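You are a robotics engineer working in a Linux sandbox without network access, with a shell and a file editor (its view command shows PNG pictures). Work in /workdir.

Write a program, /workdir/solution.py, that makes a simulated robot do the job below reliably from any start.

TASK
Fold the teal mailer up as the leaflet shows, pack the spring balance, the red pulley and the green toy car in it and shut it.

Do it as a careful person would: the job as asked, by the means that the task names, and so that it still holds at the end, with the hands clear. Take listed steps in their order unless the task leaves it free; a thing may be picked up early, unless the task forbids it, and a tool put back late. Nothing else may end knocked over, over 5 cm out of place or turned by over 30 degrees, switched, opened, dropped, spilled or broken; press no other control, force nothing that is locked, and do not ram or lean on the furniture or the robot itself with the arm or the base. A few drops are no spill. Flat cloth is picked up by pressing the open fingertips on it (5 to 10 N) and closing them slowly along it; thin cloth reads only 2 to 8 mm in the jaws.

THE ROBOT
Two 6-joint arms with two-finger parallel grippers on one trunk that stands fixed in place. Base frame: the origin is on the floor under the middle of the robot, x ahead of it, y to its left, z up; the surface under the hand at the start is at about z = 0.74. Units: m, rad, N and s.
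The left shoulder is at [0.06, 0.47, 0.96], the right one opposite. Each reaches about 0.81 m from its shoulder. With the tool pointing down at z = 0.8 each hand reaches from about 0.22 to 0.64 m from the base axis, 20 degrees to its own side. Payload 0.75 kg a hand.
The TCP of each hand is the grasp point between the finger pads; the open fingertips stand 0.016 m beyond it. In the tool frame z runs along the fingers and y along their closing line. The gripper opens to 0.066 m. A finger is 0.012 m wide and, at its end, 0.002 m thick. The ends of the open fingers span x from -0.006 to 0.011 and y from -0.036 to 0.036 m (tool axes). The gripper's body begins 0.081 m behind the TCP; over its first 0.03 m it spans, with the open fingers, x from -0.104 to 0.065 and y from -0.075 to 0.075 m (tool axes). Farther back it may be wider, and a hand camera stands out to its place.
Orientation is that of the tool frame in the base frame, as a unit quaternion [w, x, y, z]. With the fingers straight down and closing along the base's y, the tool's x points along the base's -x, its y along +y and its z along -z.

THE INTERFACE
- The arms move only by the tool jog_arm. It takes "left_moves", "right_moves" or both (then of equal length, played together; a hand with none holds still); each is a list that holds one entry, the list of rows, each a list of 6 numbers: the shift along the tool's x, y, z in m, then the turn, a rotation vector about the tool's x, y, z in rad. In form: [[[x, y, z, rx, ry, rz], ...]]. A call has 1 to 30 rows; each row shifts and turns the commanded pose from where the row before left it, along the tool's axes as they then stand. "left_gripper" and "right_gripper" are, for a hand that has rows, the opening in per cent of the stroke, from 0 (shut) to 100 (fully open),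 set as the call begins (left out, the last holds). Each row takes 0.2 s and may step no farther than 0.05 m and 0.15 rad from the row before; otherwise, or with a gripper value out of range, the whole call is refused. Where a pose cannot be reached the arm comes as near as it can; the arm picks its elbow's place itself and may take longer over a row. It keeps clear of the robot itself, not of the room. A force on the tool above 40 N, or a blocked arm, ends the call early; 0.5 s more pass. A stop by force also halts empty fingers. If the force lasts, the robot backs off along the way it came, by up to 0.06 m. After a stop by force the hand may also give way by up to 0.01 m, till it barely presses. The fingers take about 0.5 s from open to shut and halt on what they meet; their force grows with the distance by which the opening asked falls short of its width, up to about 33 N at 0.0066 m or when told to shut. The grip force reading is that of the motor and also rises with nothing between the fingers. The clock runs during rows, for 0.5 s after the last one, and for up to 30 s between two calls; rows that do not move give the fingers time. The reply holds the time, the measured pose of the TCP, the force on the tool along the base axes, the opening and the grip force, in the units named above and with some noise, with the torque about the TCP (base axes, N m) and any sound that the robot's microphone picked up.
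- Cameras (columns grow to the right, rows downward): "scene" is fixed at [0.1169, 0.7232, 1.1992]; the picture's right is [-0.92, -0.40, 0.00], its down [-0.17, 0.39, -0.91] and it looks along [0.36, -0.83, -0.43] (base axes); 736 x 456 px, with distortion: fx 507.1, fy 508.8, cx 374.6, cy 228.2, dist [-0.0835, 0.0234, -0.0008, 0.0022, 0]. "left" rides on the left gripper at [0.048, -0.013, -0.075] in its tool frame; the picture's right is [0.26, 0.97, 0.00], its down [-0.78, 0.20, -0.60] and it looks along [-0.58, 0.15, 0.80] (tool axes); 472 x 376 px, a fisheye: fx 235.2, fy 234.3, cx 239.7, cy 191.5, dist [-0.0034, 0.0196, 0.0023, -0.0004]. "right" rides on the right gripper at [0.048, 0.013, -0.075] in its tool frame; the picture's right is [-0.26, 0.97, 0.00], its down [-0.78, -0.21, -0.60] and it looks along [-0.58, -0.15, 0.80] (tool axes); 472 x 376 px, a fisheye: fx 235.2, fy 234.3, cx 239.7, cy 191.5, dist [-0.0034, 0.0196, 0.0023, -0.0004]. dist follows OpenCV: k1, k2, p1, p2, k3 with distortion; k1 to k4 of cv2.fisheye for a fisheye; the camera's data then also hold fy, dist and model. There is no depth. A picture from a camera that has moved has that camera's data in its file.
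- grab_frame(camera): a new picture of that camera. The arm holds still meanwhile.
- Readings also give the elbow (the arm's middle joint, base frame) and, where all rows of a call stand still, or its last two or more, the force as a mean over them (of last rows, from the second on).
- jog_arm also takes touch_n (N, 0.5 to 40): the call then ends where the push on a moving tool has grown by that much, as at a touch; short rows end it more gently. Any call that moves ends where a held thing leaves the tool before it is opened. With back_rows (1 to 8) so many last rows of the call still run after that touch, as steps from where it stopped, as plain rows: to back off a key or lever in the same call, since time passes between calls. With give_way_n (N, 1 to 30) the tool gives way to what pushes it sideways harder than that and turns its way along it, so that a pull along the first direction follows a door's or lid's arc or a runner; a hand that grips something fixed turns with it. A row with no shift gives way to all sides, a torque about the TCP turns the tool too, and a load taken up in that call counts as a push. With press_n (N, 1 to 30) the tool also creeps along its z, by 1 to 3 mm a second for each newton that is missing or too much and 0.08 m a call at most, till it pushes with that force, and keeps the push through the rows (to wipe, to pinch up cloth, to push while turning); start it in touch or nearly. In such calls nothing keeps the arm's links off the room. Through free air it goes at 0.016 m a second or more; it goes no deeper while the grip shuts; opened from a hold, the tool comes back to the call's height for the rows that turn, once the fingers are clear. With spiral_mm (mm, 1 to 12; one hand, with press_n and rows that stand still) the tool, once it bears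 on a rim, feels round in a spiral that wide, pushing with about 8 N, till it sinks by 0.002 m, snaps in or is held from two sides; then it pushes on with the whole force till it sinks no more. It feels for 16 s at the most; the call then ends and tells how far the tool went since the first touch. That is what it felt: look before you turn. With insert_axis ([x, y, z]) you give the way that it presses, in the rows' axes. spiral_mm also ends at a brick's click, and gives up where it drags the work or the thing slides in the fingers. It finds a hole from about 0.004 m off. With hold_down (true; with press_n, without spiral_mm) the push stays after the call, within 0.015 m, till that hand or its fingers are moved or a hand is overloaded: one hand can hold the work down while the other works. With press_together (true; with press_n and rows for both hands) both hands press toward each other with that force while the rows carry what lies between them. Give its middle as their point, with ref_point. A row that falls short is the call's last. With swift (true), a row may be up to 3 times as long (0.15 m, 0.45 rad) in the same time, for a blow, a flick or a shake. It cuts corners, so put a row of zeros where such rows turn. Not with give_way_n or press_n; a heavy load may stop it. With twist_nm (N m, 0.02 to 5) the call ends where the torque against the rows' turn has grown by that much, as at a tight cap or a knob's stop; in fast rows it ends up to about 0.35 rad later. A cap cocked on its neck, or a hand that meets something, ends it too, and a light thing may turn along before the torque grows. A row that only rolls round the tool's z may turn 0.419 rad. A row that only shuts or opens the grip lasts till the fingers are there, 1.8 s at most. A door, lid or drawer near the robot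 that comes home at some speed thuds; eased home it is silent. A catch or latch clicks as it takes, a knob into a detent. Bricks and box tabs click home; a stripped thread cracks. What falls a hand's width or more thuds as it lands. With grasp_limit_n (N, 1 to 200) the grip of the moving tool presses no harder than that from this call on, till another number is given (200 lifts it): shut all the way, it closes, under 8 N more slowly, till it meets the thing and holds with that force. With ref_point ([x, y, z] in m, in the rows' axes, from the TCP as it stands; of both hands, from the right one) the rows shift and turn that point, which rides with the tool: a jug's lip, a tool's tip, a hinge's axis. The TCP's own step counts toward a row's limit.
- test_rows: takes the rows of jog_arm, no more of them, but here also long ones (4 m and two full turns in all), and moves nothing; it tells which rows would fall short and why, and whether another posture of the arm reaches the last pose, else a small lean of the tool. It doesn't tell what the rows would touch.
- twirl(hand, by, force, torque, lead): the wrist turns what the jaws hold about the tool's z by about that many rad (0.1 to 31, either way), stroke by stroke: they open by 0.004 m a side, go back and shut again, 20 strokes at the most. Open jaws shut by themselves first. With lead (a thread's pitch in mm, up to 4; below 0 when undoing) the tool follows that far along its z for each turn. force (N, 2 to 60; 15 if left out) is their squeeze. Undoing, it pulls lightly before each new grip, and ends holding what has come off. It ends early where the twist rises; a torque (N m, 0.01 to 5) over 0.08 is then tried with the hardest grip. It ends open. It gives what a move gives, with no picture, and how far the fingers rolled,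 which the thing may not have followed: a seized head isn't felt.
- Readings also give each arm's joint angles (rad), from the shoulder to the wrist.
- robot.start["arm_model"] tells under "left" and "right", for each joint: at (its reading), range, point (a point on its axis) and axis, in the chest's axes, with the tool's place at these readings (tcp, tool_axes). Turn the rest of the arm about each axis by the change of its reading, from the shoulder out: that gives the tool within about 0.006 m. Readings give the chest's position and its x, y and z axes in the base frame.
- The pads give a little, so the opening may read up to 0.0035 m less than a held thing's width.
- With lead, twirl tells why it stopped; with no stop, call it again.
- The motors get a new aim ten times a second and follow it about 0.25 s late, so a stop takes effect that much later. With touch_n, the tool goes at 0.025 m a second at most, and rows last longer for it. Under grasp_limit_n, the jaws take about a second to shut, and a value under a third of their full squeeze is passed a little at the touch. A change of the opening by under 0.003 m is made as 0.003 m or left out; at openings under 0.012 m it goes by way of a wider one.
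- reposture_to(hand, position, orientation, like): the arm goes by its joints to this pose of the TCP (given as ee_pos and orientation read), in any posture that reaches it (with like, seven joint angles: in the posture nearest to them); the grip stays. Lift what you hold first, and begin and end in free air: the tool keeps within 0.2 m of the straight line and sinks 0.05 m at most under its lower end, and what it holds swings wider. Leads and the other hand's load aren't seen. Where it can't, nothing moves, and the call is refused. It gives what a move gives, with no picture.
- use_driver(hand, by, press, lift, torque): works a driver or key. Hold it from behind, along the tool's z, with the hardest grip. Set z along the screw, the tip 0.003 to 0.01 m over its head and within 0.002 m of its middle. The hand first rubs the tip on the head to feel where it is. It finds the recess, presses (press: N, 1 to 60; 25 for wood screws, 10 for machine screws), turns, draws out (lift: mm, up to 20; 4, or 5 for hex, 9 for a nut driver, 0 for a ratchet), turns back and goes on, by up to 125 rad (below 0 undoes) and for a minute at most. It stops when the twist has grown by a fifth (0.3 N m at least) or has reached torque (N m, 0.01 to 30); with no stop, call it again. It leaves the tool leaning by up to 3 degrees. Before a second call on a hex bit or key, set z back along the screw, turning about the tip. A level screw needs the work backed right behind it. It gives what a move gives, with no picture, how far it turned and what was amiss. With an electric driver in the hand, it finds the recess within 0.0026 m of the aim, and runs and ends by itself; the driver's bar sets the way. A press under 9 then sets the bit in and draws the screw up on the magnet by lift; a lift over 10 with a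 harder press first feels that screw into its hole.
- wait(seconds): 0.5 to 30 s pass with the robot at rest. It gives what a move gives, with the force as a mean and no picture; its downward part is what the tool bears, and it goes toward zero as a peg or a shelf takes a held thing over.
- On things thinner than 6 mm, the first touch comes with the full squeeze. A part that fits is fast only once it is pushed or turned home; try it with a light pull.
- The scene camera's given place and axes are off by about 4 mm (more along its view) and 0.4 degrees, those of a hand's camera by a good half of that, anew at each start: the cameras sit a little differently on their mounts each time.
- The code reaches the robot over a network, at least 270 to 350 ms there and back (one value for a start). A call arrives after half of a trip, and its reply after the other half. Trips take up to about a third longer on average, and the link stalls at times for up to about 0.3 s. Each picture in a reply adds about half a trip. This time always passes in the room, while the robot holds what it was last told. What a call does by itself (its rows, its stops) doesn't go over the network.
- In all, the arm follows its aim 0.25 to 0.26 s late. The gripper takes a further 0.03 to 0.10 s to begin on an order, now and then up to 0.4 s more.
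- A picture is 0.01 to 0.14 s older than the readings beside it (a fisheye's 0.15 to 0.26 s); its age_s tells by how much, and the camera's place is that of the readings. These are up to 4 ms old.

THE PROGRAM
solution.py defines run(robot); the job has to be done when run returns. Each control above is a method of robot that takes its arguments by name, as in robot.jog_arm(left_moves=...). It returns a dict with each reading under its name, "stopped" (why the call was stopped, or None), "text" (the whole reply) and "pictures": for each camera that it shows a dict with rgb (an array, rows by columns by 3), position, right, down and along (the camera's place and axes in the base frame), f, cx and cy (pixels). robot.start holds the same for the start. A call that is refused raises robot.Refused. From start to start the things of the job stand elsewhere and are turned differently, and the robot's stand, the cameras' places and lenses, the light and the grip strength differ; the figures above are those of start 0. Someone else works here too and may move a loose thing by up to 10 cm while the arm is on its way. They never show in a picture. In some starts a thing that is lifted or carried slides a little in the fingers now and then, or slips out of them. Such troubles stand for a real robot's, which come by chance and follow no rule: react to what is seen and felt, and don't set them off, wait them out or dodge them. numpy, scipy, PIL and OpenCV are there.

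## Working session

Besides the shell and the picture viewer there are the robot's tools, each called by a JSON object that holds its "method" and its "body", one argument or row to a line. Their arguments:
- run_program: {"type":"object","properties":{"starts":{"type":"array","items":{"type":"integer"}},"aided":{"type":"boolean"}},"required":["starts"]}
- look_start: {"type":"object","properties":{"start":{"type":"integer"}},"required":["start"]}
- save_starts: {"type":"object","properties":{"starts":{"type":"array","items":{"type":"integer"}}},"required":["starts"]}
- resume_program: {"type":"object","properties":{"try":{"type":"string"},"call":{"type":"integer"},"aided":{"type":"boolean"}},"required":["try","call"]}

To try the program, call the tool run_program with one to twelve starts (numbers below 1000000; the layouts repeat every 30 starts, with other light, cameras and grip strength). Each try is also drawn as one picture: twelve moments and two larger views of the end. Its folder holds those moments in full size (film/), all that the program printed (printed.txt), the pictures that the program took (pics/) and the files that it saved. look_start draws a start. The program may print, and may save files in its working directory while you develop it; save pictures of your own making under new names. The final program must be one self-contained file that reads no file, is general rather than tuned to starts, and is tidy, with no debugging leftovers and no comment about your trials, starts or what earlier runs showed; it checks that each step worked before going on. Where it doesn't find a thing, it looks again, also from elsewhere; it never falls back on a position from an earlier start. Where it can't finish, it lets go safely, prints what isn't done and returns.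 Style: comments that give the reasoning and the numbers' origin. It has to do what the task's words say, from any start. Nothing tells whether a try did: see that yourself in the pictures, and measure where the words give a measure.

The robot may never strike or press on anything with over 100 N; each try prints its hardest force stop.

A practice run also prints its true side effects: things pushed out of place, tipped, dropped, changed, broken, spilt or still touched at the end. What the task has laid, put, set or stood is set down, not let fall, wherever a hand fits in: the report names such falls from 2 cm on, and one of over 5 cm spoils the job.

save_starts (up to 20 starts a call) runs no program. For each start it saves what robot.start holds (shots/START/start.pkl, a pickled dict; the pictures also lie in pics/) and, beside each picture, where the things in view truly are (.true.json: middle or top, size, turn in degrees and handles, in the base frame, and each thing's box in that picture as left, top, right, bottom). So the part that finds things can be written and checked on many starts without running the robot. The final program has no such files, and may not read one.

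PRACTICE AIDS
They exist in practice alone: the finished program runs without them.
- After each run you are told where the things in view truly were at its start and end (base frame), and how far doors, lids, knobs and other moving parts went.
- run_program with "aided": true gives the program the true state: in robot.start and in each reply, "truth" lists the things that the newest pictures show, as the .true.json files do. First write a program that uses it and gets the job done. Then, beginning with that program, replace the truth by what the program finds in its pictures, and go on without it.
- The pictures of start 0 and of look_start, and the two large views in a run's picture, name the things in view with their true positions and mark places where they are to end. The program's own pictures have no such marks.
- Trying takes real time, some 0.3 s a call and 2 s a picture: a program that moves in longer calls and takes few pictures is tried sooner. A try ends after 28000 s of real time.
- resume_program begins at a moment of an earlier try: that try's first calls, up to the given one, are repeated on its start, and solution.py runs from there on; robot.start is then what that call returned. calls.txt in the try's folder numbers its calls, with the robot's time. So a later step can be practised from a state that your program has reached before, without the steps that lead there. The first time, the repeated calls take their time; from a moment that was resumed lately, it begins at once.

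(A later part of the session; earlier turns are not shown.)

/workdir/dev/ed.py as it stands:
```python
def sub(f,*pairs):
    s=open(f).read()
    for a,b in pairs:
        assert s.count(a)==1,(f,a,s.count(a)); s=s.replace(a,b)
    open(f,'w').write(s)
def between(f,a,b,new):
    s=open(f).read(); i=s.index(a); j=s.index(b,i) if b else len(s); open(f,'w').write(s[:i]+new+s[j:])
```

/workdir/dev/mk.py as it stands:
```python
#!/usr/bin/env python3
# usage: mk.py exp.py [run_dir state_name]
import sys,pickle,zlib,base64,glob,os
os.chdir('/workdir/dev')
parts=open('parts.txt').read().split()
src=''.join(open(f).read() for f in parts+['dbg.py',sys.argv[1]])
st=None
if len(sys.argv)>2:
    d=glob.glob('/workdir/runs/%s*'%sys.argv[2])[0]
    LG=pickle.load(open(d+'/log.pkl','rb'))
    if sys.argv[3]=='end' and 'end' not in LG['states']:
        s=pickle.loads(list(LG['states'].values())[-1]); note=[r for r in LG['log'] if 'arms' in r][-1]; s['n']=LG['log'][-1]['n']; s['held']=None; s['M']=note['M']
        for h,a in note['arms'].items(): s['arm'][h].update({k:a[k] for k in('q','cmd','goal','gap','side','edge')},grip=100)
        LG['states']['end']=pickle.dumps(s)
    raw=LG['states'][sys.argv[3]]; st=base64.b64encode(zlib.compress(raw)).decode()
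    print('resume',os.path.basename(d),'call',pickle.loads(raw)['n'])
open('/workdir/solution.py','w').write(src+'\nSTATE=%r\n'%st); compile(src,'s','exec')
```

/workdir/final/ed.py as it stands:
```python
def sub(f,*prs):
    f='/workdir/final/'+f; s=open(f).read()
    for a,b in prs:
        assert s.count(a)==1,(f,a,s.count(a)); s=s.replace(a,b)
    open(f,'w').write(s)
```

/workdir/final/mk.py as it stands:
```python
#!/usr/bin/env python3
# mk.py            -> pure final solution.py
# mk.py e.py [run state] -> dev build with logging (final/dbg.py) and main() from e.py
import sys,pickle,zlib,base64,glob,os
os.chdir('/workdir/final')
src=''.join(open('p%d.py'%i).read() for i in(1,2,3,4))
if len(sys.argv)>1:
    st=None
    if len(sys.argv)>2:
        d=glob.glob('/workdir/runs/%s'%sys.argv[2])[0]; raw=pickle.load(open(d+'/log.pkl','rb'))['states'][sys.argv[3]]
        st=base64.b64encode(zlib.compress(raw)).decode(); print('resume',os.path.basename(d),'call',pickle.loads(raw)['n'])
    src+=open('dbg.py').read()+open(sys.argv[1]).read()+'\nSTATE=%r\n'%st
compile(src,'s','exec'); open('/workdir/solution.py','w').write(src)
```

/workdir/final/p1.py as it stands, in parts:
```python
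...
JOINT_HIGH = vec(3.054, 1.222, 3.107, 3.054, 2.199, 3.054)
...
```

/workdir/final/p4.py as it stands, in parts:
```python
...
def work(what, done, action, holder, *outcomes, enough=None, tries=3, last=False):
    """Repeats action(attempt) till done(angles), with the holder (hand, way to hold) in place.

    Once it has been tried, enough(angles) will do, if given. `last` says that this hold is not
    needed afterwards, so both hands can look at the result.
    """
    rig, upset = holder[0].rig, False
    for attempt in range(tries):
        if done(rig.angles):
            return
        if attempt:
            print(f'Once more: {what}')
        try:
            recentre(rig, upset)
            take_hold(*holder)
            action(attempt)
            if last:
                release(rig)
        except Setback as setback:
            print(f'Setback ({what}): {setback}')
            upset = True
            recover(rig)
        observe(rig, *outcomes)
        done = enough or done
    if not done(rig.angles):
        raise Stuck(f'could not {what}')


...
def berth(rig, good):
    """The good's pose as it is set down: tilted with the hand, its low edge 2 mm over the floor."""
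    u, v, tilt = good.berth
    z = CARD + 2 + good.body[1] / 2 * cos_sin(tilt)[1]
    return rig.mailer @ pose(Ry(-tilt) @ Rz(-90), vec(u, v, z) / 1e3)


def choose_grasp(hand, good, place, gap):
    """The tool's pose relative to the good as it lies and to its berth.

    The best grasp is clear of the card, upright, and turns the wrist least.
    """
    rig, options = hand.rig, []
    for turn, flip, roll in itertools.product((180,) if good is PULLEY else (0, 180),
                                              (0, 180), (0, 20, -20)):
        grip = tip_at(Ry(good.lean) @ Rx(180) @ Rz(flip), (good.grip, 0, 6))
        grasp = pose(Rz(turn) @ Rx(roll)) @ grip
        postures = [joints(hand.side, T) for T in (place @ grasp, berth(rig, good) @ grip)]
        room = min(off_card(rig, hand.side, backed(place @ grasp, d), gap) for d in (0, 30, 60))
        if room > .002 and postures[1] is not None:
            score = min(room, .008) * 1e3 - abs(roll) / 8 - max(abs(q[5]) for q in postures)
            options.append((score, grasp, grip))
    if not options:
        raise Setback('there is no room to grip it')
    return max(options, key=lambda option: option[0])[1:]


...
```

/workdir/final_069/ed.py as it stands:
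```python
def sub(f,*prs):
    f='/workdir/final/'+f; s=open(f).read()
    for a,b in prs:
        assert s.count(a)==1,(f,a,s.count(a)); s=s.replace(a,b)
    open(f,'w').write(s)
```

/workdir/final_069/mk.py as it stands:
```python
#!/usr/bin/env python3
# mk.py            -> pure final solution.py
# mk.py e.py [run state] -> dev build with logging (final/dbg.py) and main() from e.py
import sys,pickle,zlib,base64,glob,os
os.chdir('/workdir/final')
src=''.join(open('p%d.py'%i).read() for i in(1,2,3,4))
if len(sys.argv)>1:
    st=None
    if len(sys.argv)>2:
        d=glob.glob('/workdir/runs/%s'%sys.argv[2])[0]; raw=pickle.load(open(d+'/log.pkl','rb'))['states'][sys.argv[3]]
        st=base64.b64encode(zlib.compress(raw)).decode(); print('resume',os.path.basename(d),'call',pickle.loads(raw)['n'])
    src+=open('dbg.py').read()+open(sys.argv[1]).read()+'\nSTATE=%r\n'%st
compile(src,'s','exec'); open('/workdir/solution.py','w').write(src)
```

```bash
cd /workdir && python3 - <<'E'
exec(open('/workdir/final/ed.py').read())
sub('p4.py',('''    The best grasp is clear of the card, upright, and turns the wrist least.
''','''    The best grasp is clear of the card, upright, and turns the wrist least. Where the hand has to
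    roll about the good, it had best roll so that the good arrives level.
'''),
('''        if room > .002 and postures[1] is not None:
            score = min(room, .008) * 1e3 - abs(roll) / 8 - max(abs(q[5]) for q in postures)
''','''        if room > .002 and postures[1] is not None and postures[0][1] < JOINT_HIGH[1] - .06:
            score = (min(room, .008) * 1e3 - max(abs(q[5]) for q in postures)
                     - abs(roll) / 8 - abs(good.berth[2] - roll) / 20)
'''))
E
python3 /tmp/d.py 0 | grep -E "roll +-?[1-9]|FAIL" | sed 's/roll *-\?0 //g' | cut -c1-170; for d in runs/068_* runs/069_*; do echo "$(basename $d) $(grep -E 'Once more|Setback|afresh' $d/printed.txt | cut -c1-60 | sed 's/Once more: //' | tr '\n' ';')"; done
```

```text
 5 0.070 | 0.60 -0.19 roll  20 q1 0.90 q2 1.12 up 1.07 q5 -2.1| 0.50 -0.29 q1 0.62 q2 1.66 up 1.63 q5  1.6| 0.55 -0.24 q1 0.82 q2 1.27 up 1.23 q5  1.5
 6 0.070 | 0.51 -0.29 q1 0.65 q2 1.57 up 1.53 q5  0.0| 0.47 -0.16 roll  20 q1 1.08 q2 0.79 up 0.74 q5  0.0| 0.49 -0.22 q1 0.58 q2 1.74 up 1.70 q5  0.3
22 0.070 | 0.46 -0.29 q1 0.54 q2 1.78 up 1.74 q5  1.2| 0.54 -0.18 roll  20 q1 0.89 q2 1.17 up 1.14 q5 -2.5| 0.50 -0.23 q1 0.67 q2 1.55 up 1.52 q5  1.5
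068_start22 lift the right flap;lift the right flap;lift the right flap;lift the right flap;
068_start24 
068_start25 
068_start27 
068_start28 lift the right flap;lift the right flap;lift the right flap;lift the right flap;
068_start29 
068_start38 lift the left front ear;
068_start44 lift the left back ear;fold the left front ear in;fold the right back ear in;lift the right flap;lift the right flap;lift the right flap;lift the right flap;
068_start48 Setback (square the walls): something is in the way;square the walls;lift the right flap;
069_start22 
069_start28 
069_start32 
069_start34 Setback (green toy car): it slipped out;Beginning afresh: the green toy car is not to be seen;Beginning afresh: the green toy car is not to be seen;
069_start35 Setback (green toy car): out of reach;
069_start37 Setback (raise the front wall): stopped in row 1 (left hand);raise the front wall;Setback (raise the front wall): stopped in row 2 (left hand);raise the front wall;lift the right flap;Setback (raise the left wall): the finger met the edge of th;raise the left wall;
069_start39 
069_start43 lift the right flap;
069_start44 lift the right flap;lift the right flap;lift the right flap;
069_start47 
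```

```bash
cd /workdir && python3 final/mk.py && python3 final/lint.py | grep -v 'unused local'; wc -l solution.py; grep -n -i -E "truth|open\(|pickle|start [0-9]|run [0-9]" solution.py
```

```text
unused globals {'run', 'name'}
stored never read set()
2609 solution.py
```

{"method": "run_program", "body": {
  "starts": [78,74,65,60,62,53,66,70,51,56]
}}

```text
start 78: the program ran to its end; ended at 1766 s after 815 calls; force stops 1, the hardest at 40 N; side effects: none; picture: runs/073_start78/film.png
truly, at the start (base frame, m): teal mailer middle [0.361, 0.218, 0.741], turned -105.0 degrees; spring balance middle [0.391, -0.142, 0.77], turned -35.0 degrees; teal mailer inside top [0.365, 0.217, 0.743], turned -105.0 degrees; red pulley middle [0.429, -0.083, 0.77], turned -35.0 degrees; green toy car middle [0.349, -0.198, 0.774], turned -35.0 degrees; green car rear left wheel middle [0.336, -0.177, 0.768], turned to 0.0 degrees (shut 0.0, open 360.0); green car front left wheel middle [0.374, -0.203, 0.768], turned to 0.0 degrees (shut 0.0, open 360.0); goods board middle [0.388, -0.14, 0.754], turned -35.0 degrees; teal mailer right outer wall middle [0.33, 0.105, 0.741], turned to -0.0 degrees (shut 90.0, open 0.0); teal mailer right front ear middle [0.253, 0.135, 0.741], turned to -0.0 degrees (shut 90.0, open 0.0); teal mailer right wall top middle [0.322, 0.073, 0.741], turned to 0.0 degrees (shut 90.0, open 0.0); teal mailer front wall middle [0.281, 0.24, 0.741], turned to 0.0 degrees (shut 90.0, open 0.0); teal mailer right inner wall middle [0.313, 0.042, 0.741], turned to 0.0 degrees (shut 90.0, open 0.0); teal mailer right back ear middle [0.412, 0.092, 0.741], turned to 0.0 degrees (shut 90.0, open 0.0); teal mailer back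 wall middle [0.442, 0.197, 0.741], turned to -0.0 degrees (shut 90.0, open 0.0); teal mailer right lid wing middle [0.496, 0.08, 0.741], turned to 0.0 degrees (shut 90.0, open 0.0)
truly, at the end (base frame, m): teal mailer left wall top middle [0.337, 0.18, 0.801], turned to 88.0 degrees (shut 90.0, open 0.0); teal mailer right wall top middle [0.337, 0.009, 0.801], turned to 80.6 degrees (shut 90.0, open 0.0); teal mailer left lid wing middle [0.338, 0.17, 0.777], turned to 94.0 degrees (shut 90.0, open 0.0); teal mailer left outer wall middle [0.337, 0.183, 0.771], turned to 89.5 degrees (shut 90.0, open 0.0); teal mailer right lid wing middle [0.338, 0.017, 0.777], turned to 89.0 degrees (shut 90.0, open 0.0); teal mailer left inner wall middle [0.337, 0.176, 0.772], turned to 91.3 degrees (shut 90.0, open 0.0); teal mailer right outer wall middle [0.337, 0.006, 0.771], turned to 89.6 degrees (shut 90.0, open 0.0); teal mailer right inner wall middle [0.337, 0.013, 0.773], turned to 98.6 degrees (shut 90.0, open 0.0); teal mailer lid middle [0.338, 0.094, 0.798], turned to 91.3 degrees (shut 90.0, open 0.0); goods board middle [0.388, -0.14, 0.754], turned -35.0 degrees; teal mailer back wall middle [0.391, 0.094, 0.771], turned to 91.2 degrees (shut 90.0, open 0.0); teal mailer front wall middle [0.283, 0.095, 0.771], turned to 89.2 degrees (shut 90.0, open 0.0); mailer leaflet middle [0.732, 0.081, 0.873], turned -99.0 degrees
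truly, parts that move: green car rear left wheel turns from 0 (shut) to 360 (open) degrees: 0 at the start, -4 to 36 on the way, -4 at the end; green car front left wheel turns from 0 (shut) to 360 (open) degrees: 0 at the start, 0 to 51.4 on the way, 11.5 at the end; teal mailer right outer wall turns from 90 (shut) to 0 (open) degrees: -0 at the start, -7.8 to 92.2 on the way, 89.6 at the end; teal mailer right front ear turns from 90 (shut) to 0 (open) degrees: -0 at the start, -6.2 to 145.5 on the way, 89.5 at the end; teal mailer right wall top turns from 90 (shut) to 0 (open) degrees: 0 at the start, -0.5 to 90.1 on the way, 80.6 at the end; teal mailer front wall turns from 90 (shut) to 0 (open) degrees: 0 at the start, 0 to 139.1 on the way, 89.2 at the end; teal mailer right inner wall turns from 90 (shut) to 0 (open) degrees: 0 at the start, -0.3 to 110.7 on the way, 98.6 at the end; teal mailer right back ear turns from 90 (shut) to 0 (open) degrees: 0 at the start, -8.9 to 147 on the way, 89.5 at the end
Once more: fold the right back ear in
Setback (roll the right wall): stopped in row 1 (left hand): the force on the tool passed its limit at 40 N (the readings are from after the stop); the commanded pose is now the measured one
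The goods are packed and the lid is seen shut.

start 74: the program ran to its end; ended at 1780 s after 831 calls; force stops 0; side effects: none; picture: runs/073_start74/film.png
truly, at the start (base frame, m): teal mailer middle [0.307, 0.131, 0.741], turned -95.0 degrees; spring balance middle [0.464, -0.215, 0.77], turned -24.0 degrees; teal mailer inside top [0.311, 0.131, 0.743], turned -95.0 degrees; red pulley middle [0.49, -0.151, 0.77], turned -24.0 degrees; green toy car middle [0.433, -0.278, 0.774], turned -24.0 degrees; teal mailer back wall middle [0.391, 0.123, 0.741], turned to -0.0 degrees (shut 90.0, open 0.0); teal mailer right outer wall middle [0.297, 0.013, 0.741], turned to -0.0 degrees (shut 90.0, open 0.0); teal mailer right back ear middle [0.379, 0.015, 0.741], turned to 0.0 degrees (shut 90.0, open 0.0); teal mailer front wall middle [0.224, 0.139, 0.741], turned to 0.0 degrees (shut 90.0, open 0.0); teal mailer right wall top middle [0.294, -0.019, 0.741], turned to 0.0 degrees (shut 90.0, open 0.0); teal mailer right front ear middle [0.216, 0.03, 0.741], turned to -0.0 degrees (shut 90.0, open 0.0); teal mailer lid middle [0.472, 0.116, 0.741], turned to -0.0 degrees (shut 90.0, open 0.0); teal mailer right lid wing middle [0.464, 0.018, 0.741], turned to 0.0 degrees (shut 90.0, open 0.0); teal mailer left back ear middle [0.399, 0.232, 0.741], turned to 0.0 degrees (shut 90.0, open 0.0); teal mailer right inner wall middle [0.291, -0.051, 0.741], turned to 0.0 degrees (shut 90.0, open 0.0); teal mailer left outer wall middle [0.318, 0.249, 0.741], turned to -0.0 degrees (shut 90.0, open 0.0)
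truly, at the end (base frame, m): teal mailer left wall top middle [0.35, 0.168, 0.801], turned to 88.7 degrees (shut 90.0, open 0.0); teal mailer right wall top middle [0.349, -0.003, 0.801], turned to 88.9 degrees (shut 90.0, open 0.0); teal mailer left lid wing middle [0.351, 0.158, 0.777], turned to 94.1 degrees (shut 90.0, open 0.0); teal mailer left outer wall middle [0.35, 0.171, 0.771], turned to 89.5 degrees (shut 90.0, open 0.0); teal mailer left inner wall middle [0.35, 0.164, 0.772], turned to 90.6 degrees (shut 90.0, open 0.0); teal mailer right lid wing middle [0.35, 0.007, 0.777], turned to 93.3 degrees (shut 90.0, open 0.0); teal mailer right outer wall middle [0.349, -0.006, 0.771], turned to 89.5 degrees (shut 90.0, open 0.0); teal mailer right inner wall middle [0.349, 0.001, 0.772], turned to 90.4 degrees (shut 90.0, open 0.0); teal mailer lid middle [0.35, 0.082, 0.798], turned to 91.2 degrees (shut 90.0, open 0.0); teal mailer back wall middle [0.403, 0.082, 0.771], turned to 91.3 degrees (shut 90.0, open 0.0); teal mailer front wall middle [0.295, 0.083, 0.771], turned to 89.1 degrees (shut 90.0, open 0.0); goods board middle [0.461, -0.214, 0.754], turned -24.0 degrees; mailer leaflet middle [0.774, 0.18, 0.873], turned -78.0 degrees
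truly, parts that move: teal mailer back wall turns from 90 (shut) to 0 (open) degrees: -0 at the start, -0 to 91.3 on the way, 91.3 at the end; teal mailer right outer wall turns from 90 (shut) to 0 (open) degrees: -0 at the start, -5.7 to 92.3 on the way, 89.5 at the end; teal mailer right back ear turns from 90 (shut) to 0 (open) degrees: 0 at the start, -10.1 to 146 on the way, 89.5 at the end; teal mailer front wall turns from 90 (shut) to 0 (open) degrees: 0 at the start, 0 to 139 on the way, 89.1 at the end; teal mailer right wall top turns from 90 (shut) to 0 (open) degrees: 0 at the start, -0.5 to 90.2 on the way, 88.9 at the end; teal mailer right front ear turns from 90 (shut) to 0 (open) degrees: -0 at the start, -6.1 to 140.3 on the way, 89.5 at the end; teal mailer lid turns from 90 (shut) to 0 (open) degrees: -0 at the start, -62.8 to 91.3 on the way, 91.2 at the end; teal mailer right lid wing turns from 90 (shut) to 0 (open) degrees: 0 at the start, -0.8 to 155.8 on the way, 93.3 at the end
The goods are packed and the lid is seen shut.

start 65: the program ran to its end; ended at 1712 s after 776 calls; force stops 0; side effects: none; picture: runs/073_start65/film.png
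truly, at the start (base frame, m): teal mailer middle [0.409, 0.173, 0.741], turned -78.0 degrees; spring balance middle [0.548, -0.241, 0.77], turned 135.0 degrees; teal mailer inside top [0.413, 0.174, 0.743], turned -78.0 degrees; red pulley middle [0.501, -0.292, 0.77], turned 135.0 degrees; green toy car middle [0.6, -0.193, 0.774], turned 135.0 degrees; teal mailer right front ear middle [0.352, 0.05, 0.741], turned to -0.0 degrees (shut 90.0, open 0.0); teal mailer front wall middle [0.328, 0.156, 0.741], turned to 0.0 degrees (shut 90.0, open 0.0); teal mailer right outer wall middle [0.434, 0.057, 0.741], turned to -0.0 degrees (shut 90.0, open 0.0); teal mailer right wall top middle [0.441, 0.025, 0.741], turned to 0.0 degrees (shut 90.0, open 0.0); teal mailer left front ear middle [0.307, 0.262, 0.741], turned to -0.0 degrees (shut 90.0, open 0.0); teal mailer right inner wall middle [0.448, -0.006, 0.741], turned to 0.0 degrees (shut 90.0, open 0.0); teal mailer right back ear middle [0.512, 0.084, 0.741], turned to 0.0 degrees (shut 90.0, open 0.0); teal mailer left outer wall middle [0.385, 0.288, 0.741], turned to -0.0 degrees (shut 90.0, open 0.0); teal mailer back wall middle [0.491, 0.19, 0.741], turned to -0.0 degrees (shut 90.0, open 0.0); teal mailer left wall top middle [0.378, 0.32, 0.741], turned to 0.0 degrees (shut 90.0, open 0.0); teal mailer left back ear middle [0.467, 0.296, 0.741], turned to 0.0 degrees (shut 90.0, open 0.0)
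truly, at the end (base frame, m): teal mailer left wall top middle [0.361, 0.163, 0.801], turned to 88.5 degrees (shut 90.0, open 0.0); teal mailer right wall top middle [0.359, -0.008, 0.801], turned to 88.1 degrees (shut 90.0, open 0.0); teal mailer left lid wing middle [0.362, 0.154, 0.777], turned to 92.3 degrees (shut 90.0, open 0.0); teal mailer left outer wall middle [0.361, 0.166, 0.771], turned to 89.5 degrees (shut 90.0, open 0.0); teal mailer left inner wall middle [0.361, 0.159, 0.772], turned to 90.8 degrees (shut 90.0, open 0.0); teal mailer right lid wing middle [0.36, 0.001, 0.777], turned to 91.3 degrees (shut 90.0, open 0.0); teal mailer right outer wall middle [0.359, -0.011, 0.771], turned to 89.5 degrees (shut 90.0, open 0.0); teal mailer right inner wall middle [0.359, -0.004, 0.772], turned to 91.2 degrees (shut 90.0, open 0.0); teal mailer lid middle [0.361, 0.078, 0.798], turned to 91.5 degrees (shut 90.0, open 0.0); teal mailer back wall middle [0.414, 0.077, 0.771], turned to 91.1 degrees (shut 90.0, open 0.0); teal mailer front wall middle [0.306, 0.078, 0.771], turned to 89.4 degrees (shut 90.0, open 0.0); goods board middle [0.55, -0.243, 0.754], turned 135.0 degrees
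truly, parts that move: teal mailer right front ear turns from 90 (shut) to 0 (open) degrees: -0 at the start, -6.7 to 141.2 on the way, 89.5 at the end; teal mailer front wall turns from 90 (shut) to 0 (open) degrees: 0 at the start, 0 to 139.5 on the way, 89.4 at the end; teal mailer right outer wall turns from 90 (shut) to 0 (open) degrees: -0 at the start, -9.3 to 92.3 on the way, 89.5 at the end; teal mailer right wall top turns from 90 (shut) to 0 (open) degrees: 0 at the start, -0.4 to 90.6 on the way, 88.1 at the end; teal mailer left front ear turns from 90 (shut) to 0 (open) degrees: -0 at the start, -31.2 to 144.4 on the way, 89.5 at the end; teal mailer right inner wall turns from 90 (shut) to 0 (open) degrees: 0 at the start, 0 to 110.5 on the way, 91.2 at the end; teal mailer right back ear turns from 90 (shut) to 0 (open) degrees: 0 at the start, -8.2 to 148.5 on the way, 89.7 at the end; teal mailer left outer wall turns from 90 (shut) to 0 (open) degrees: -0 at the start, -0.1 to 90.5 on the way, 89.5 at the end
The goods are packed and the lid is seen shut.

start 60: the program ran to its end; ended at 1875 s after 868 calls; force stops 0; side effects: none; picture: runs/073_start60/film.png
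truly, at the start (base frame, m): teal mailer middle [0.385, 0.084, 0.741], turned -67.0 degrees; spring balance middle [0.468, -0.258, 0.77], turned -58.0 degrees; teal mailer inside top [0.388, 0.085, 0.743], turned -67.0 degrees; red pulley middle [0.526, -0.219, 0.77], turned -58.0 degrees; green toy car middle [0.407, -0.292, 0.774], turned -58.0 degrees; goods board middle [0.467, -0.256, 0.754], turned -58.0 degrees; teal mailer right inner wall middle [0.455, -0.085, 0.741], turned to 0.0 degrees (shut 90.0, open 0.0); teal mailer front wall middle [0.308, 0.052, 0.741], turned to 0.0 degrees (shut 90.0, open 0.0); teal mailer right wall top middle [0.443, -0.056, 0.741], turned to 0.0 degrees (shut 90.0, open 0.0); teal mailer right front ear middle [0.351, -0.048, 0.741], turned to -0.0 degrees (shut 90.0, open 0.0); teal mailer left front ear middle [0.267, 0.153, 0.741], turned to -0.0 degrees (shut 90.0, open 0.0); teal mailer right outer wall middle [0.43, -0.025, 0.741], turned to -0.0 degrees (shut 90.0, open 0.0); teal mailer left outer wall middle [0.34, 0.193, 0.741], turned to -0.0 degrees (shut 90.0, open 0.0); teal mailer left wall top middle [0.327, 0.223, 0.741], turned to 0.0 degrees (shut 90.0, open 0.0); teal mailer back wall middle [0.462, 0.116, 0.741], turned to -0.0 degrees (shut 90.0, open 0.0); teal mailer right back ear middle [0.502, 0.015, 0.741], turned to 0.0 degrees (shut 90.0, open 0.0)
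truly, at the end (base frame, m): teal mailer left wall top middle [0.347, 0.161, 0.801], turned to 89.5 degrees (shut 90.0, open 0.0); teal mailer right wall top middle [0.35, -0.01, 0.801], turned to 89.0 degrees (shut 90.0, open 0.0); teal mailer left lid wing middle [0.348, 0.152, 0.777], turned to 91.3 degrees (shut 90.0, open 0.0); teal mailer right lid wing middle [0.351, -0.001, 0.777], turned to 91.9 degrees (shut 90.0, open 0.0); teal mailer left outer wall middle [0.347, 0.164, 0.771], turned to 89.5 degrees (shut 90.0, open 0.0); teal mailer right outer wall middle [0.35, -0.013, 0.771], turned to 89.5 degrees (shut 90.0, open 0.0); teal mailer left inner wall middle [0.347, 0.157, 0.772], turned to 89.8 degrees (shut 90.0, open 0.0); teal mailer right inner wall middle [0.35, -0.006, 0.772], turned to 90.3 degrees (shut 90.0, open 0.0); teal mailer lid middle [0.349, 0.076, 0.798], turned to 91.4 degrees (shut 90.0, open 0.0); teal mailer back wall middle [0.402, 0.077, 0.771], turned to 91.1 degrees (shut 90.0, open 0.0); teal mailer front wall middle [0.294, 0.074, 0.771], turned to 89.3 degrees (shut 90.0, open 0.0); goods board middle [0.467, -0.256, 0.754], turned -58.0 degrees
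truly, parts that move: teal mailer right inner wall turns from 90 (shut) to 0 (open) degrees: 0 at the start, 0 to 111 on the way, 90.3 at the end; teal mailer front wall turns from 90 (shut) to 0 (open) degrees: 0 at the start, 0 to 141.6 on the way, 89.3 at the end; teal mailer right wall top turns from 90 (shut) to 0 (open) degrees: 0 at the start, -0.4 to 92.9 on the way, 89 at the end; teal mailer right front ear turns from 90 (shut) to 0 (open) degrees: -0 at the start, -10.7 to 144.4 on the way, 89.5 at the end; teal mailer left front ear turns from 90 (shut) to 0 (open) degrees: -0 at the start, -29.9 to 141.1 on the way, 89.5 at the end; teal mailer right outer wall turns from 90 (shut) to 0 (open) degrees: -0 at the start, -5.7 to 91.8 on the way, 89.5 at the end; teal mailer left outer wall turns from 90 (shut) to 0 (open) degrees: -0 at the start, -0.1 to 90.5 on the way, 89.5 at the end; teal mailer left wall top turns from 90 (shut) to 0 (open) degrees: 0 at the start, -0.3 to 98.5 on the way, 89.5 at the end
Once more: lift the left front ear
Once more: lift the left flap
The goods are packed and the lid is seen shut.

start 62: the program ran to its end; ended at 1864 s after 885 calls; force stops 0; side effects: none; picture: runs/073_start62/film.png
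truly, at the start (base frame, m): teal mailer middle [0.366, 0.119, 0.741], turned -63.0 degrees; spring balance middle [0.463, -0.251, 0.77], turned -119.0 degrees; teal mailer inside top [0.37, 0.121, 0.743], turned -63.0 degrees; red pulley middle [0.525, -0.283, 0.77], turned -119.0 degrees; green toy car middle [0.403, -0.215, 0.774], turned -119.0 degrees; goods board middle [0.464, -0.249, 0.754], turned -119.0 degrees; teal mailer front wall middle [0.293, 0.081, 0.741], turned to 0.0 degrees (shut 90.0, open 0.0); teal mailer right front ear middle [0.344, -0.015, 0.741], turned to -0.0 degrees (shut 90.0, open 0.0); teal mailer left front ear middle [0.243, 0.178, 0.741], turned to -0.0 degrees (shut 90.0, open 0.0); teal mailer right outer wall middle [0.421, 0.015, 0.741], turned to -0.0 degrees (shut 90.0, open 0.0); teal mailer left outer wall middle [0.312, 0.224, 0.741], turned to -0.0 degrees (shut 90.0, open 0.0); teal mailer right inner wall middle [0.451, -0.043, 0.741], turned to 0.0 degrees (shut 90.0, open 0.0); teal mailer right wall top middle [0.436, -0.015, 0.741], turned to 0.0 degrees (shut 90.0, open 0.0); teal mailer back wall middle [0.441, 0.158, 0.741], turned to -0.0 degrees (shut 90.0, open 0.0); teal mailer left wall top middle [0.297, 0.253, 0.741], turned to 0.0 degrees (shut 90.0, open 0.0); teal mailer right back ear middle [0.489, 0.061, 0.741], turned to 0.0 degrees (shut 90.0, open 0.0)
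truly, at the end (base frame, m): teal mailer right wall top middle [0.351, -0.017, 0.801], turned to 88.0 degrees (shut 90.0, open 0.0); teal mailer left wall top middle [0.349, 0.154, 0.801], turned to 87.9 degrees (shut 90.0, open 0.0); teal mailer right lid wing middle [0.352, -0.008, 0.777], turned to 89.5 degrees (shut 90.0, open 0.0); teal mailer left lid wing middle [0.35, 0.145, 0.777], turned to 92.0 degrees (shut 90.0, open 0.0); teal mailer right outer wall middle [0.351, -0.02, 0.771], turned to 89.5 degrees (shut 90.0, open 0.0); teal mailer left outer wall middle [0.349, 0.157, 0.771], turned to 89.5 degrees (shut 90.0, open 0.0); teal mailer right inner wall middle [0.351, -0.013, 0.772], turned to 91.3 degrees (shut 90.0, open 0.0); teal mailer left inner wall middle [0.349, 0.15, 0.772], turned to 91.4 degrees (shut 90.0, open 0.0); teal mailer lid middle [0.351, 0.069, 0.798], turned to 91.3 degrees (shut 90.0, open 0.0); teal mailer back wall middle [0.404, 0.069, 0.771], turned to 91.2 degrees (shut 90.0, open 0.0); teal mailer front wall middle [0.296, 0.068, 0.771], turned to 89.2 degrees (shut 90.0, open 0.0); goods board middle [0.464, -0.249, 0.754], turned -118.0 degrees
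truly, parts that move: teal mailer front wall turns from 90 (shut) to 0 (open) degrees: 0 at the start, 0 to 141.1 on the way, 89.2 at the end; teal mailer right front ear turns from 90 (shut) to 0 (open) degrees: -0 at the start, -9.6 to 142.3 on the way, 89.5 at the end; teal mailer left front ear turns from 90 (shut) to 0 (open) degrees: -0 at the start, -30.4 to 142 on the way, 89.5 at the end; teal mailer right outer wall turns from 90 (shut) to 0 (open) degrees: -0 at the start, -6.8 to 92.8 on the way, 89.5 at the end; teal mailer left outer wall turns from 90 (shut) to 0 (open) degrees: -0 at the start, -0.1 to 90.4 on the way, 89.5 at the end; teal mailer right inner wall turns from 90 (shut) to 0 (open) degrees: 0 at the start, -0.5 to 111.6 on the way, 91.3 at the end; teal mailer right wall top turns from 90 (shut) to 0 (open) degrees: 0 at the start, -0.4 to 91.5 on the way, 88 at the end; teal mailer back wall turns from 90 (shut) to 0 (open) degrees: -0 at the start, -0 to 91.3 on the way, 91.2 at the end
Once more: lift the right flap
Once more: lift the right flap
Once more: lift the right flap
The goods are packed and the lid is seen shut.

start 53: the program ran to its end; ended at 1756 s after 799 calls; force stops 0; side effects: none; picture: runs/073_start53/film.png
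truly, at the start (base frame, m): teal mailer middle [0.343, 0.072, 0.741], turned -95.0 degrees; spring balance middle [0.44, -0.339, 0.77], turned 4.0 degrees; teal mailer inside top [0.347, 0.071, 0.743], turned -95.0 degrees; red pulley middle [0.433, -0.269, 0.77], turned 4.0 degrees; green toy car middle [0.442, -0.409, 0.774], turned 4.0 degrees; teal mailer right outer wall middle [0.332, -0.046, 0.741], turned to -0.0 degrees (shut 90.0, open 0.0); teal mailer right back ear middle [0.414, -0.044, 0.741], turned to 0.0 degrees (shut 90.0, open 0.0); teal mailer back wall middle [0.426, 0.064, 0.741], turned to -0.0 degrees (shut 90.0, open 0.0); teal mailer right wall top middle [0.329, -0.079, 0.741], turned to 0.0 degrees (shut 90.0, open 0.0); teal mailer right front ear middle [0.251, -0.029, 0.741], turned to -0.0 degrees (shut 90.0, open 0.0); teal mailer front wall middle [0.26, 0.079, 0.741], turned to 0.0 degrees (shut 90.0, open 0.0); teal mailer right inner wall middle [0.326, -0.111, 0.741], turned to 0.0 degrees (shut 90.0, open 0.0); green car rear left wheel middle [0.419, -0.401, 0.768], turned to 0.0 degrees (shut 0.0, open 360.0); goods board middle [0.437, -0.339, 0.754], turned 4.0 degrees; teal mailer right lid wing middle [0.499, -0.042, 0.741], turned to 0.0 degrees (shut 90.0, open 0.0); green car front left wheel middle [0.465, -0.397, 0.768], turned to 0.0 degrees (shut 0.0, open 360.0)
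truly, at the end (base frame, m): teal mailer left wall top middle [0.368, 0.157, 0.801], turned to 87.7 degrees (shut 90.0, open 0.0); teal mailer right wall top middle [0.358, -0.013, 0.801], turned to 86.3 degrees (shut 90.0, open 0.0); teal mailer left lid wing middle [0.368, 0.148, 0.777], turned to 92.2 degrees (shut 90.0, open 0.0); teal mailer left outer wall middle [0.368, 0.16, 0.771], turned to 89.5 degrees (shut 90.0, open 0.0); teal mailer left inner wall middle [0.368, 0.153, 0.772], turned to 91.6 degrees (shut 90.0, open 0.0); teal mailer right lid wing middle [0.359, -0.004, 0.777], turned to 92.8 degrees (shut 90.0, open 0.0); teal mailer right outer wall middle [0.358, -0.017, 0.771], turned to 89.5 degrees (shut 90.0, open 0.0); teal mailer right inner wall middle [0.358, -0.01, 0.772], turned to 93.0 degrees (shut 90.0, open 0.0); teal mailer lid middle [0.363, 0.072, 0.798], turned to 91.5 degrees (shut 90.0, open 0.0); teal mailer back wall middle [0.416, 0.069, 0.771], turned to 91.0 degrees (shut 90.0, open 0.0); teal mailer front wall middle [0.309, 0.075, 0.771], turned to 89.4 degrees (shut 90.0, open 0.0); goods board middle [0.437, -0.339, 0.754], turned 4.0 degrees; mailer leaflet middle [0.774, 0.09, 0.873], turned -82.0 degrees
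truly, parts that move: teal mailer right outer wall turns from 90 (shut) to 0 (open) degrees: -0 at the start, -5.1 to 91.8 on the way, 89.5 at the end; teal mailer right back ear turns from 90 (shut) to 0 (open) degrees: 0 at the start, -8.9 to 145.2 on the way, 89.5 at the end; teal mailer back wall turns from 90 (shut) to 0 (open) degrees: -0 at the start, -0.2 to 91.3 on the way, 91 at the end; teal mailer right wall top turns from 90 (shut) to 0 (open) degrees: 0 at the start, -0.4 to 87.6 on the way, 86.3 at the end; teal mailer right front ear turns from 90 (shut) to 0 (open) degrees: -0 at the start, -10.3 to 138.7 on the way, 89.5 at the end; teal mailer front wall turns from 90 (shut) to 0 (open) degrees: 0 at the start, 0 to 141.4 on the way, 89.4 at the end; teal mailer right inner wall turns from 90 (shut) to 0 (open) degrees: 0 at the start, 0 to 110.9 on the way, 93 at the end; green car rear left wheel turns from 0 (shut) to 360 (open) degrees: 0 at the start, -20.7 to 0 on the way, -20.7 at the end
The goods are packed and the lid is seen shut.

start 66: the program ran to its end; ended at 1871 s after 858 calls; force stops 0; side effects: none; picture: runs/073_start66/film.png
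truly, at the start (base frame, m): teal mailer middle [0.35, 0.167, 0.741], turned -77.0 degrees; spring balance middle [0.492, -0.224, 0.77], turned 20.0 degrees; teal mailer inside top [0.354, 0.167, 0.743], turned -77.0 degrees; red pulley middle [0.466, -0.159, 0.77], turned 20.0 degrees; green toy car middle [0.514, -0.291, 0.774], turned 20.0 degrees; teal mailer right outer wall middle [0.376, 0.051, 0.741], turned to -0.0 degrees (shut 90.0, open 0.0); teal mailer right front ear middle [0.293, 0.043, 0.741], turned to -0.0 degrees (shut 90.0, open 0.0); teal mailer right wall top middle [0.383, 0.019, 0.741], turned to 0.0 degrees (shut 90.0, open 0.0); teal mailer front wall middle [0.269, 0.148, 0.741], turned to 0.0 degrees (shut 90.0, open 0.0); teal mailer right inner wall middle [0.39, -0.012, 0.741], turned to 0.0 degrees (shut 90.0, open 0.0); teal mailer right back ear middle [0.454, 0.079, 0.741], turned to 0.0 degrees (shut 90.0, open 0.0); teal mailer back wall middle [0.431, 0.185, 0.741], turned to -0.0 degrees (shut 90.0, open 0.0); teal mailer right lid wing middle [0.533, 0.107, 0.741], turned to 0.0 degrees (shut 90.0, open 0.0); teal mailer left front ear middle [0.246, 0.255, 0.741], turned to -0.0 degrees (shut 90.0, open 0.0); teal mailer left outer wall middle [0.324, 0.282, 0.741], turned to -0.0 degrees (shut 90.0, open 0.0); goods board middle [0.49, -0.225, 0.754], turned 20.0 degrees
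truly, at the end (base frame, m): teal mailer left wall top middle [0.353, 0.158, 0.801], turned to 89.6 degrees (shut 90.0, open 0.0); teal mailer right wall top middle [0.36, -0.013, 0.801], turned to 88.5 degrees (shut 90.0, open 0.0); teal mailer left lid wing middle [0.354, 0.148, 0.777], turned to 94.5 degrees (shut 90.0, open 0.0); teal mailer left outer wall middle [0.353, 0.161, 0.771], turned to 89.5 degrees (shut 90.0, open 0.0); teal mailer right lid wing middle [0.36, -0.003, 0.777], turned to 93.2 degrees (shut 90.0, open 0.0); teal mailer left inner wall middle [0.353, 0.154, 0.772], turned to 89.7 degrees (shut 90.0, open 0.0); teal mailer right outer wall middle [0.36, -0.016, 0.771], turned to 89.5 degrees (shut 90.0, open 0.0); teal mailer right inner wall middle [0.36, -0.009, 0.772], turned to 90.8 degrees (shut 90.0, open 0.0); teal mailer lid middle [0.357, 0.072, 0.798], turned to 91.4 degrees (shut 90.0, open 0.0); teal mailer back wall middle [0.41, 0.075, 0.771], turned to 91.1 degrees (shut 90.0, open 0.0); teal mailer tuck flap middle [0.305, 0.07, 0.77], turned to 88.1 degrees (shut 90.0, open 0.0); teal mailer front wall middle [0.302, 0.07, 0.771], turned to 89.3 degrees (shut 90.0, open 0.0); goods board middle [0.49, -0.224, 0.754], turned 20.0 degrees; mailer leaflet middle [0.78, 0.151, 0.873], turned -104.0 degrees
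truly, parts that move: teal mailer right outer wall turns from 90 (shut) to 0 (open) degrees: -0 at the start, -3.8 to 92 on the way, 89.5 at the end; teal mailer right front ear turns from 90 (shut) to 0 (open) degrees: -0 at the start, -9.4 to 151.9 on the way, 89.5 at the end; teal mailer right wall top turns from 90 (shut) to 0 (open) degrees: 0 at the start, -0.5 to 92.6 on the way, 88.5 at the end; teal mailer front wall turns from 90 (shut) to 0 (open) degrees: 0 at the start, -0.1 to 141 on the way, 89.3 at the end; teal mailer right inner wall turns from 90 (shut) to 0 (open) degrees: 0 at the start, 0 to 111.9 on the way, 90.8 at the end; teal mailer right back ear turns from 90 (shut) to 0 (open) degrees: 0 at the start, -8.8 to 143.5 on the way, 89.5 at the end; teal mailer back wall turns from 90 (shut) to 0 (open) degrees: -0 at the start, -0.3 to 91.3 on the way, 91.1 at the end; teal mailer right lid wing turns from 90 (shut) to 0 (open) degrees: 0 at the start, -0.3 to 156.1 on the way, 93.2 at the end
Setback (raise the left wall): the finger met the edge of the flap
Once more: raise the left wall
The goods are packed and the lid is seen shut.

start 70: the program ran to its end; ended at 1668 s after 751 calls; force stops 0; side effects: none; picture: runs/073_start70/film.png
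truly, at the start (base frame, m): teal mailer middle [0.313, 0.082, 0.741], turned -85.0 degrees; spring balance middle [0.443, -0.359, 0.77], turned -109.0 degrees; teal mailer inside top [0.317, 0.083, 0.743], turned -85.0 degrees; red pulley middle [0.51, -0.379, 0.77], turned -109.0 degrees; green toy car middle [0.378, -0.334, 0.774], turned -109.0 degrees; goods board middle [0.444, -0.356, 0.754], turned -109.0 degrees; green car front right wheel middle [0.361, -0.353, 0.768], turned to 0.0 degrees (shut 0.0, open 360.0); green car rear right wheel middle [0.375, -0.309, 0.768], turned to 0.0 degrees (shut 0.0, open 360.0); teal mailer right outer wall middle [0.322, -0.035, 0.741], turned to -0.0 degrees (shut 90.0, open 0.0); teal mailer right back ear middle [0.404, -0.019, 0.741], turned to 0.0 degrees (shut 90.0, open 0.0); teal mailer right wall top middle [0.325, -0.068, 0.741], turned to 0.0 degrees (shut 90.0, open 0.0); teal mailer back wall middle [0.396, 0.089, 0.741], turned to -0.0 degrees (shut 90.0, open 0.0); teal mailer right inner wall middle [0.328, -0.1, 0.741], turned to 0.0 degrees (shut 90.0, open 0.0); teal mailer right front ear middle [0.24, -0.033, 0.741], turned to -0.0 degrees (shut 90.0, open 0.0); teal mailer right lid wing middle [0.486, -0.003, 0.741], turned to 0.0 degrees (shut 90.0, open 0.0); teal mailer front wall middle [0.23, 0.075, 0.741], turned to 0.0 degrees (shut 90.0, open 0.0)
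truly, at the end (base frame, m): teal mailer right wall top middle [0.356, -0.006, 0.801], turned to 88.5 degrees (shut 90.0, open 0.0); teal mailer left wall top middle [0.353, 0.165, 0.801], turned to 89.0 degrees (shut 90.0, open 0.0); teal mailer right lid wing middle [0.357, 0.002, 0.777], turned to 89.9 degrees (shut 90.0, open 0.0); teal mailer right outer wall middle [0.357, -0.009, 0.771], turned to 89.5 degrees (shut 90.0, open 0.0); teal mailer left lid wing middle [0.354, 0.157, 0.777], turned to 89.0 degrees (shut 90.0, open 0.0); teal mailer right inner wall middle [0.356, -0.002, 0.772], turned to 90.8 degrees (shut 90.0, open 0.0); teal mailer left outer wall middle [0.353, 0.168, 0.771], turned to 89.5 degrees (shut 90.0, open 0.0); teal mailer left inner wall middle [0.353, 0.161, 0.772], turned to 90.3 degrees (shut 90.0, open 0.0); teal mailer lid middle [0.355, 0.08, 0.798], turned to 91.5 degrees (shut 90.0, open 0.0); teal mailer back wall middle [0.408, 0.081, 0.771], turned to 91.1 degrees (shut 90.0, open 0.0); teal mailer tuck flap middle [0.304, 0.078, 0.77], turned to 88.1 degrees (shut 90.0, open 0.0); teal mailer front wall middle [0.301, 0.078, 0.771], turned to 89.4 degrees (shut 90.0, open 0.0); goods board middle [0.444, -0.356, 0.754], turned -109.0 degrees; mailer leaflet middle [0.728, 0.021, 0.873], turned -80.0 degrees
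truly, parts that move: green car front right wheel turns from 0 (shut) to 360 (open) degrees: 0 at the start, 0 to 4.7 on the way, 0.4 at the end; green car rear right wheel turns from 0 (shut) to 360 (open) degrees: 0 at the start, 0 to 12.3 on the way, 7.9 at the end; teal mailer right outer wall turns from 90 (shut) to 0 (open) degrees: -0 at the start, -6.9 to 92.1 on the way, 89.5 at the end; teal mailer right back ear turns from 90 (shut) to 0 (open) degrees: 0 at the start, -9.9 to 146.4 on the way, 89.4 at the end; teal mailer right wall top turns from 90 (shut) to 0 (open) degrees: 0 at the start, -0.4 to 91.5 on the way, 88.5 at the end; teal mailer back wall turns from 90 (shut) to 0 (open) degrees: -0 at the start, -0 to 91.3 on the way, 91.1 at the end; teal mailer right inner wall turns from 90 (shut) to 0 (open) degrees: 0 at the start, 0 to 111 on the way, 90.8 at the end; teal mailer right front ear turns from 90 (shut) to 0 (open) degrees: -0 at the start, -8.1 to 140.8 on the way, 89.5 at the end
The goods are packed and the lid is seen shut.

start 51: the program ran to its end; ended at 1768 s after 821 calls; force stops 0; side effects: none; picture: runs/073_start51/film.png
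truly, at the start (base frame, m): teal mailer middle [0.308, 0.051, 0.741], turned -113.0 degrees; spring balance middle [0.368, -0.28, 0.77], turned -10.0 degrees; teal mailer inside top [0.312, 0.049, 0.743], turned -113.0 degrees; red pulley middle [0.378, -0.21, 0.77], turned -10.0 degrees; green toy car middle [0.353, -0.348, 0.774], turned -10.0 degrees; teal mailer back wall middle [0.385, 0.018, 0.741], turned to -0.0 degrees (shut 90.0, open 0.0); teal mailer left back ear middle [0.426, 0.119, 0.741], turned to 0.0 degrees (shut 90.0, open 0.0); teal mailer left outer wall middle [0.354, 0.16, 0.741], turned to -0.0 degrees (shut 90.0, open 0.0); teal mailer front wall middle [0.231, 0.083, 0.741], turned to 0.0 degrees (shut 90.0, open 0.0); green car front left wheel middle [0.378, -0.342, 0.768], turned to 0.0 degrees (shut 0.0, open 360.0); teal mailer left wall top middle [0.367, 0.19, 0.741], turned to 0.0 degrees (shut 90.0, open 0.0); teal mailer lid middle [0.46, -0.013, 0.741], turned to -0.0 degrees (shut 90.0, open 0.0); teal mailer right back ear middle [0.341, -0.081, 0.741], turned to 0.0 degrees (shut 90.0, open 0.0); green car rear left wheel middle [0.332, -0.334, 0.768], turned to 0.0 degrees (shut 0.0, open 360.0); teal mailer right outer wall middle [0.262, -0.058, 0.741], turned to -0.0 degrees (shut 90.0, open 0.0); teal mailer left front ear middle [0.275, 0.183, 0.741], turned to -0.0 degrees (shut 90.0, open 0.0)
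truly, at the end (base frame, m): teal mailer left wall top middle [0.363, 0.179, 0.801], turned to 87.5 degrees (shut 90.0, open 0.0); teal mailer right wall top middle [0.347, 0.01, 0.801], turned to 85.8 degrees (shut 90.0, open 0.0); teal mailer left lid wing middle [0.363, 0.17, 0.777], turned to 92.1 degrees (shut 90.0, open 0.0); teal mailer left outer wall middle [0.364, 0.183, 0.771], turned to 89.5 degrees (shut 90.0, open 0.0); teal mailer left inner wall middle [0.363, 0.176, 0.772], turned to 91.8 degrees (shut 90.0, open 0.0); teal mailer right lid wing middle [0.348, 0.019, 0.777], turned to 92.1 degrees (shut 90.0, open 0.0); teal mailer right outer wall middle [0.347, 0.007, 0.771], turned to 89.5 degrees (shut 90.0, open 0.0); teal mailer right inner wall middle [0.347, 0.014, 0.772], turned to 93.5 degrees (shut 90.0, open 0.0); teal mailer lid middle [0.355, 0.095, 0.798], turned to 91.2 degrees (shut 90.0, open 0.0); teal mailer back wall middle [0.408, 0.089, 0.771], turned to 91.3 degrees (shut 90.0, open 0.0); teal mailer front wall middle [0.301, 0.1, 0.771], turned to 89.1 degrees (shut 90.0, open 0.0); goods board middle [0.365, -0.279, 0.754], turned -10.0 degrees; mailer leaflet middle [0.729, 0.036, 0.873], turned -102.0 degrees
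truly, parts that move: teal mailer back wall turns from 90 (shut) to 0 (open) degrees: -0 at the start, -0 to 140.7 on the way, 91.3 at the end; teal mailer left back ear turns from 90 (shut) to 0 (open) degrees: 0 at the start, -28.6 to 147.4 on the way, 89.5 at the end; teal mailer left outer wall turns from 90 (shut) to 0 (open) degrees: -0 at the start, -0.2 to 90.5 on the way, 89.5 at the end; teal mailer front wall turns from 90 (shut) to 0 (open) degrees: 0 at the start, 0 to 141.2 on the way, 89.1 at the end; green car front left wheel turns from 0 (shut) to 360 (open) degrees: 0 at the start, -37.3 to 0 on the way, -36.8 at the end; teal mailer left wall top turns from 90 (shut) to 0 (open) degrees: 0 at the start, -0.9 to 99 on the way, 87.5 at the end; teal mailer lid turns from 90 (shut) to 0 (open) degrees: -0 at the start, -63.5 to 91.3 on the way, 91.2 at the end; teal mailer right back ear turns from 90 (shut) to 0 (open) degrees: 0 at the start, -9.5 to 144.8 on the way, 89.7 at the end
Once more: lift the right flap
Once more: lift the right flap
The goods are packed and the lid is seen shut.

start 56: the program ran to its end; ended at 1640 s after 771 calls; force stops 0; side effects: none; picture: runs/073_start56/film.png
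truly, at the start (base frame, m): teal mailer middle [0.367, 0.124, 0.741], turned -83.0 degrees; spring balance middle [0.486, -0.279, 0.77], turned -83.0 degrees; teal mailer inside top [0.371, 0.125, 0.743], turned -83.0 degrees; red pulley middle [0.555, -0.268, 0.77], turned -83.0 degrees; green toy car middle [0.416, -0.286, 0.774], turned -83.0 degrees; teal mailer right outer wall middle [0.382, 0.007, 0.741], turned to -0.0 degrees (shut 90.0, open 0.0); teal mailer right front ear middle [0.299, 0.006, 0.741], turned to -0.0 degrees (shut 90.0, open 0.0); teal mailer front wall middle [0.284, 0.113, 0.741], turned to 0.0 degrees (shut 90.0, open 0.0); teal mailer right wall top middle [0.386, -0.026, 0.741], turned to 0.0 degrees (shut 90.0, open 0.0); teal mailer right back ear middle [0.462, 0.027, 0.741], turned to 0.0 degrees (shut 90.0, open 0.0); teal mailer right inner wall middle [0.39, -0.058, 0.741], turned to 0.0 degrees (shut 90.0, open 0.0); teal mailer back wall middle [0.45, 0.135, 0.741], turned to -0.0 degrees (shut 90.0, open 0.0); goods board middle [0.486, -0.277, 0.754], turned -83.0 degrees; teal mailer left front ear middle [0.271, 0.221, 0.741], turned to -0.0 degrees (shut 90.0, open 0.0); teal mailer left outer wall middle [0.352, 0.241, 0.741], turned to -0.0 degrees (shut 90.0, open 0.0); teal mailer right lid wing middle [0.544, 0.048, 0.741], turned to 0.0 degrees (shut 90.0, open 0.0)
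truly, at the end (base frame, m): teal mailer left wall top middle [0.348, 0.155, 0.8], turned to 90.8 degrees (shut 90.0, open 0.0); teal mailer right wall top middle [0.35, -0.016, 0.801], turned to 87.2 degrees (shut 90.0, open 0.0); teal mailer left lid wing middle [0.349, 0.147, 0.777], turned to 89.0 degrees (shut 90.0, open 0.0); teal mailer left outer wall middle [0.348, 0.158, 0.771], turned to 89.5 degrees (shut 90.0, open 0.0); teal mailer left inner wall middle [0.348, 0.151, 0.771], turned to 88.5 degrees (shut 90.0, open 0.0); teal mailer right lid wing middle [0.351, -0.008, 0.777], turned to 89.0 degrees (shut 90.0, open 0.0); teal mailer right outer wall middle [0.351, -0.019, 0.771], turned to 89.5 degrees (shut 90.0, open 0.0); teal mailer lid middle [0.349, 0.069, 0.798], turned to 91.4 degrees (shut 90.0, open 0.0); teal mailer right inner wall middle [0.35, -0.012, 0.772], turned to 92.1 degrees (shut 90.0, open 0.0); teal mailer back wall middle [0.402, 0.07, 0.771], turned to 91.1 degrees (shut 90.0, open 0.0); teal mailer front wall middle [0.295, 0.068, 0.771], turned to 89.3 degrees (shut 90.0, open 0.0); goods board middle [0.486, -0.277, 0.754], turned -83.0 degrees
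truly, parts that move: teal mailer right outer wall turns from 90 (shut) to 0 (open) degrees: -0 at the start, -6 to 91.7 on the way, 89.5 at the end; teal mailer right front ear turns from 90 (shut) to 0 (open) degrees: -0 at the start, -10.6 to 141.9 on the way, 89.5 at the end; teal mailer front wall turns from 90 (shut) to 0 (open) degrees: 0 at the start, 0 to 141.5 on the way, 89.3 at the end; teal mailer right wall top turns from 90 (shut) to 0 (open) degrees: 0 at the start, -0.4 to 89.7 on the way, 87.2 at the end; teal mailer right back ear turns from 90 (shut) to 0 (open) degrees: 0 at the start, -7.7 to 146.8 on the way, 89.5 at the end; teal mailer right inner wall turns from 90 (shut) to 0 (open) degrees: 0 at the start, 0 to 110.9 on the way, 92.1 at the end; teal mailer back wall turns from 90 (shut) to 0 (open) degrees: -0 at the start, -0.2 to 91.3 on the way, 91.1 at the end; teal mailer left front ear turns from 90 (shut) to 0 (open) degrees: -0 at the start, -29.6 to 147.4 on the way, 89.5 at the end
The goods are packed and the lid is seen shut.
```

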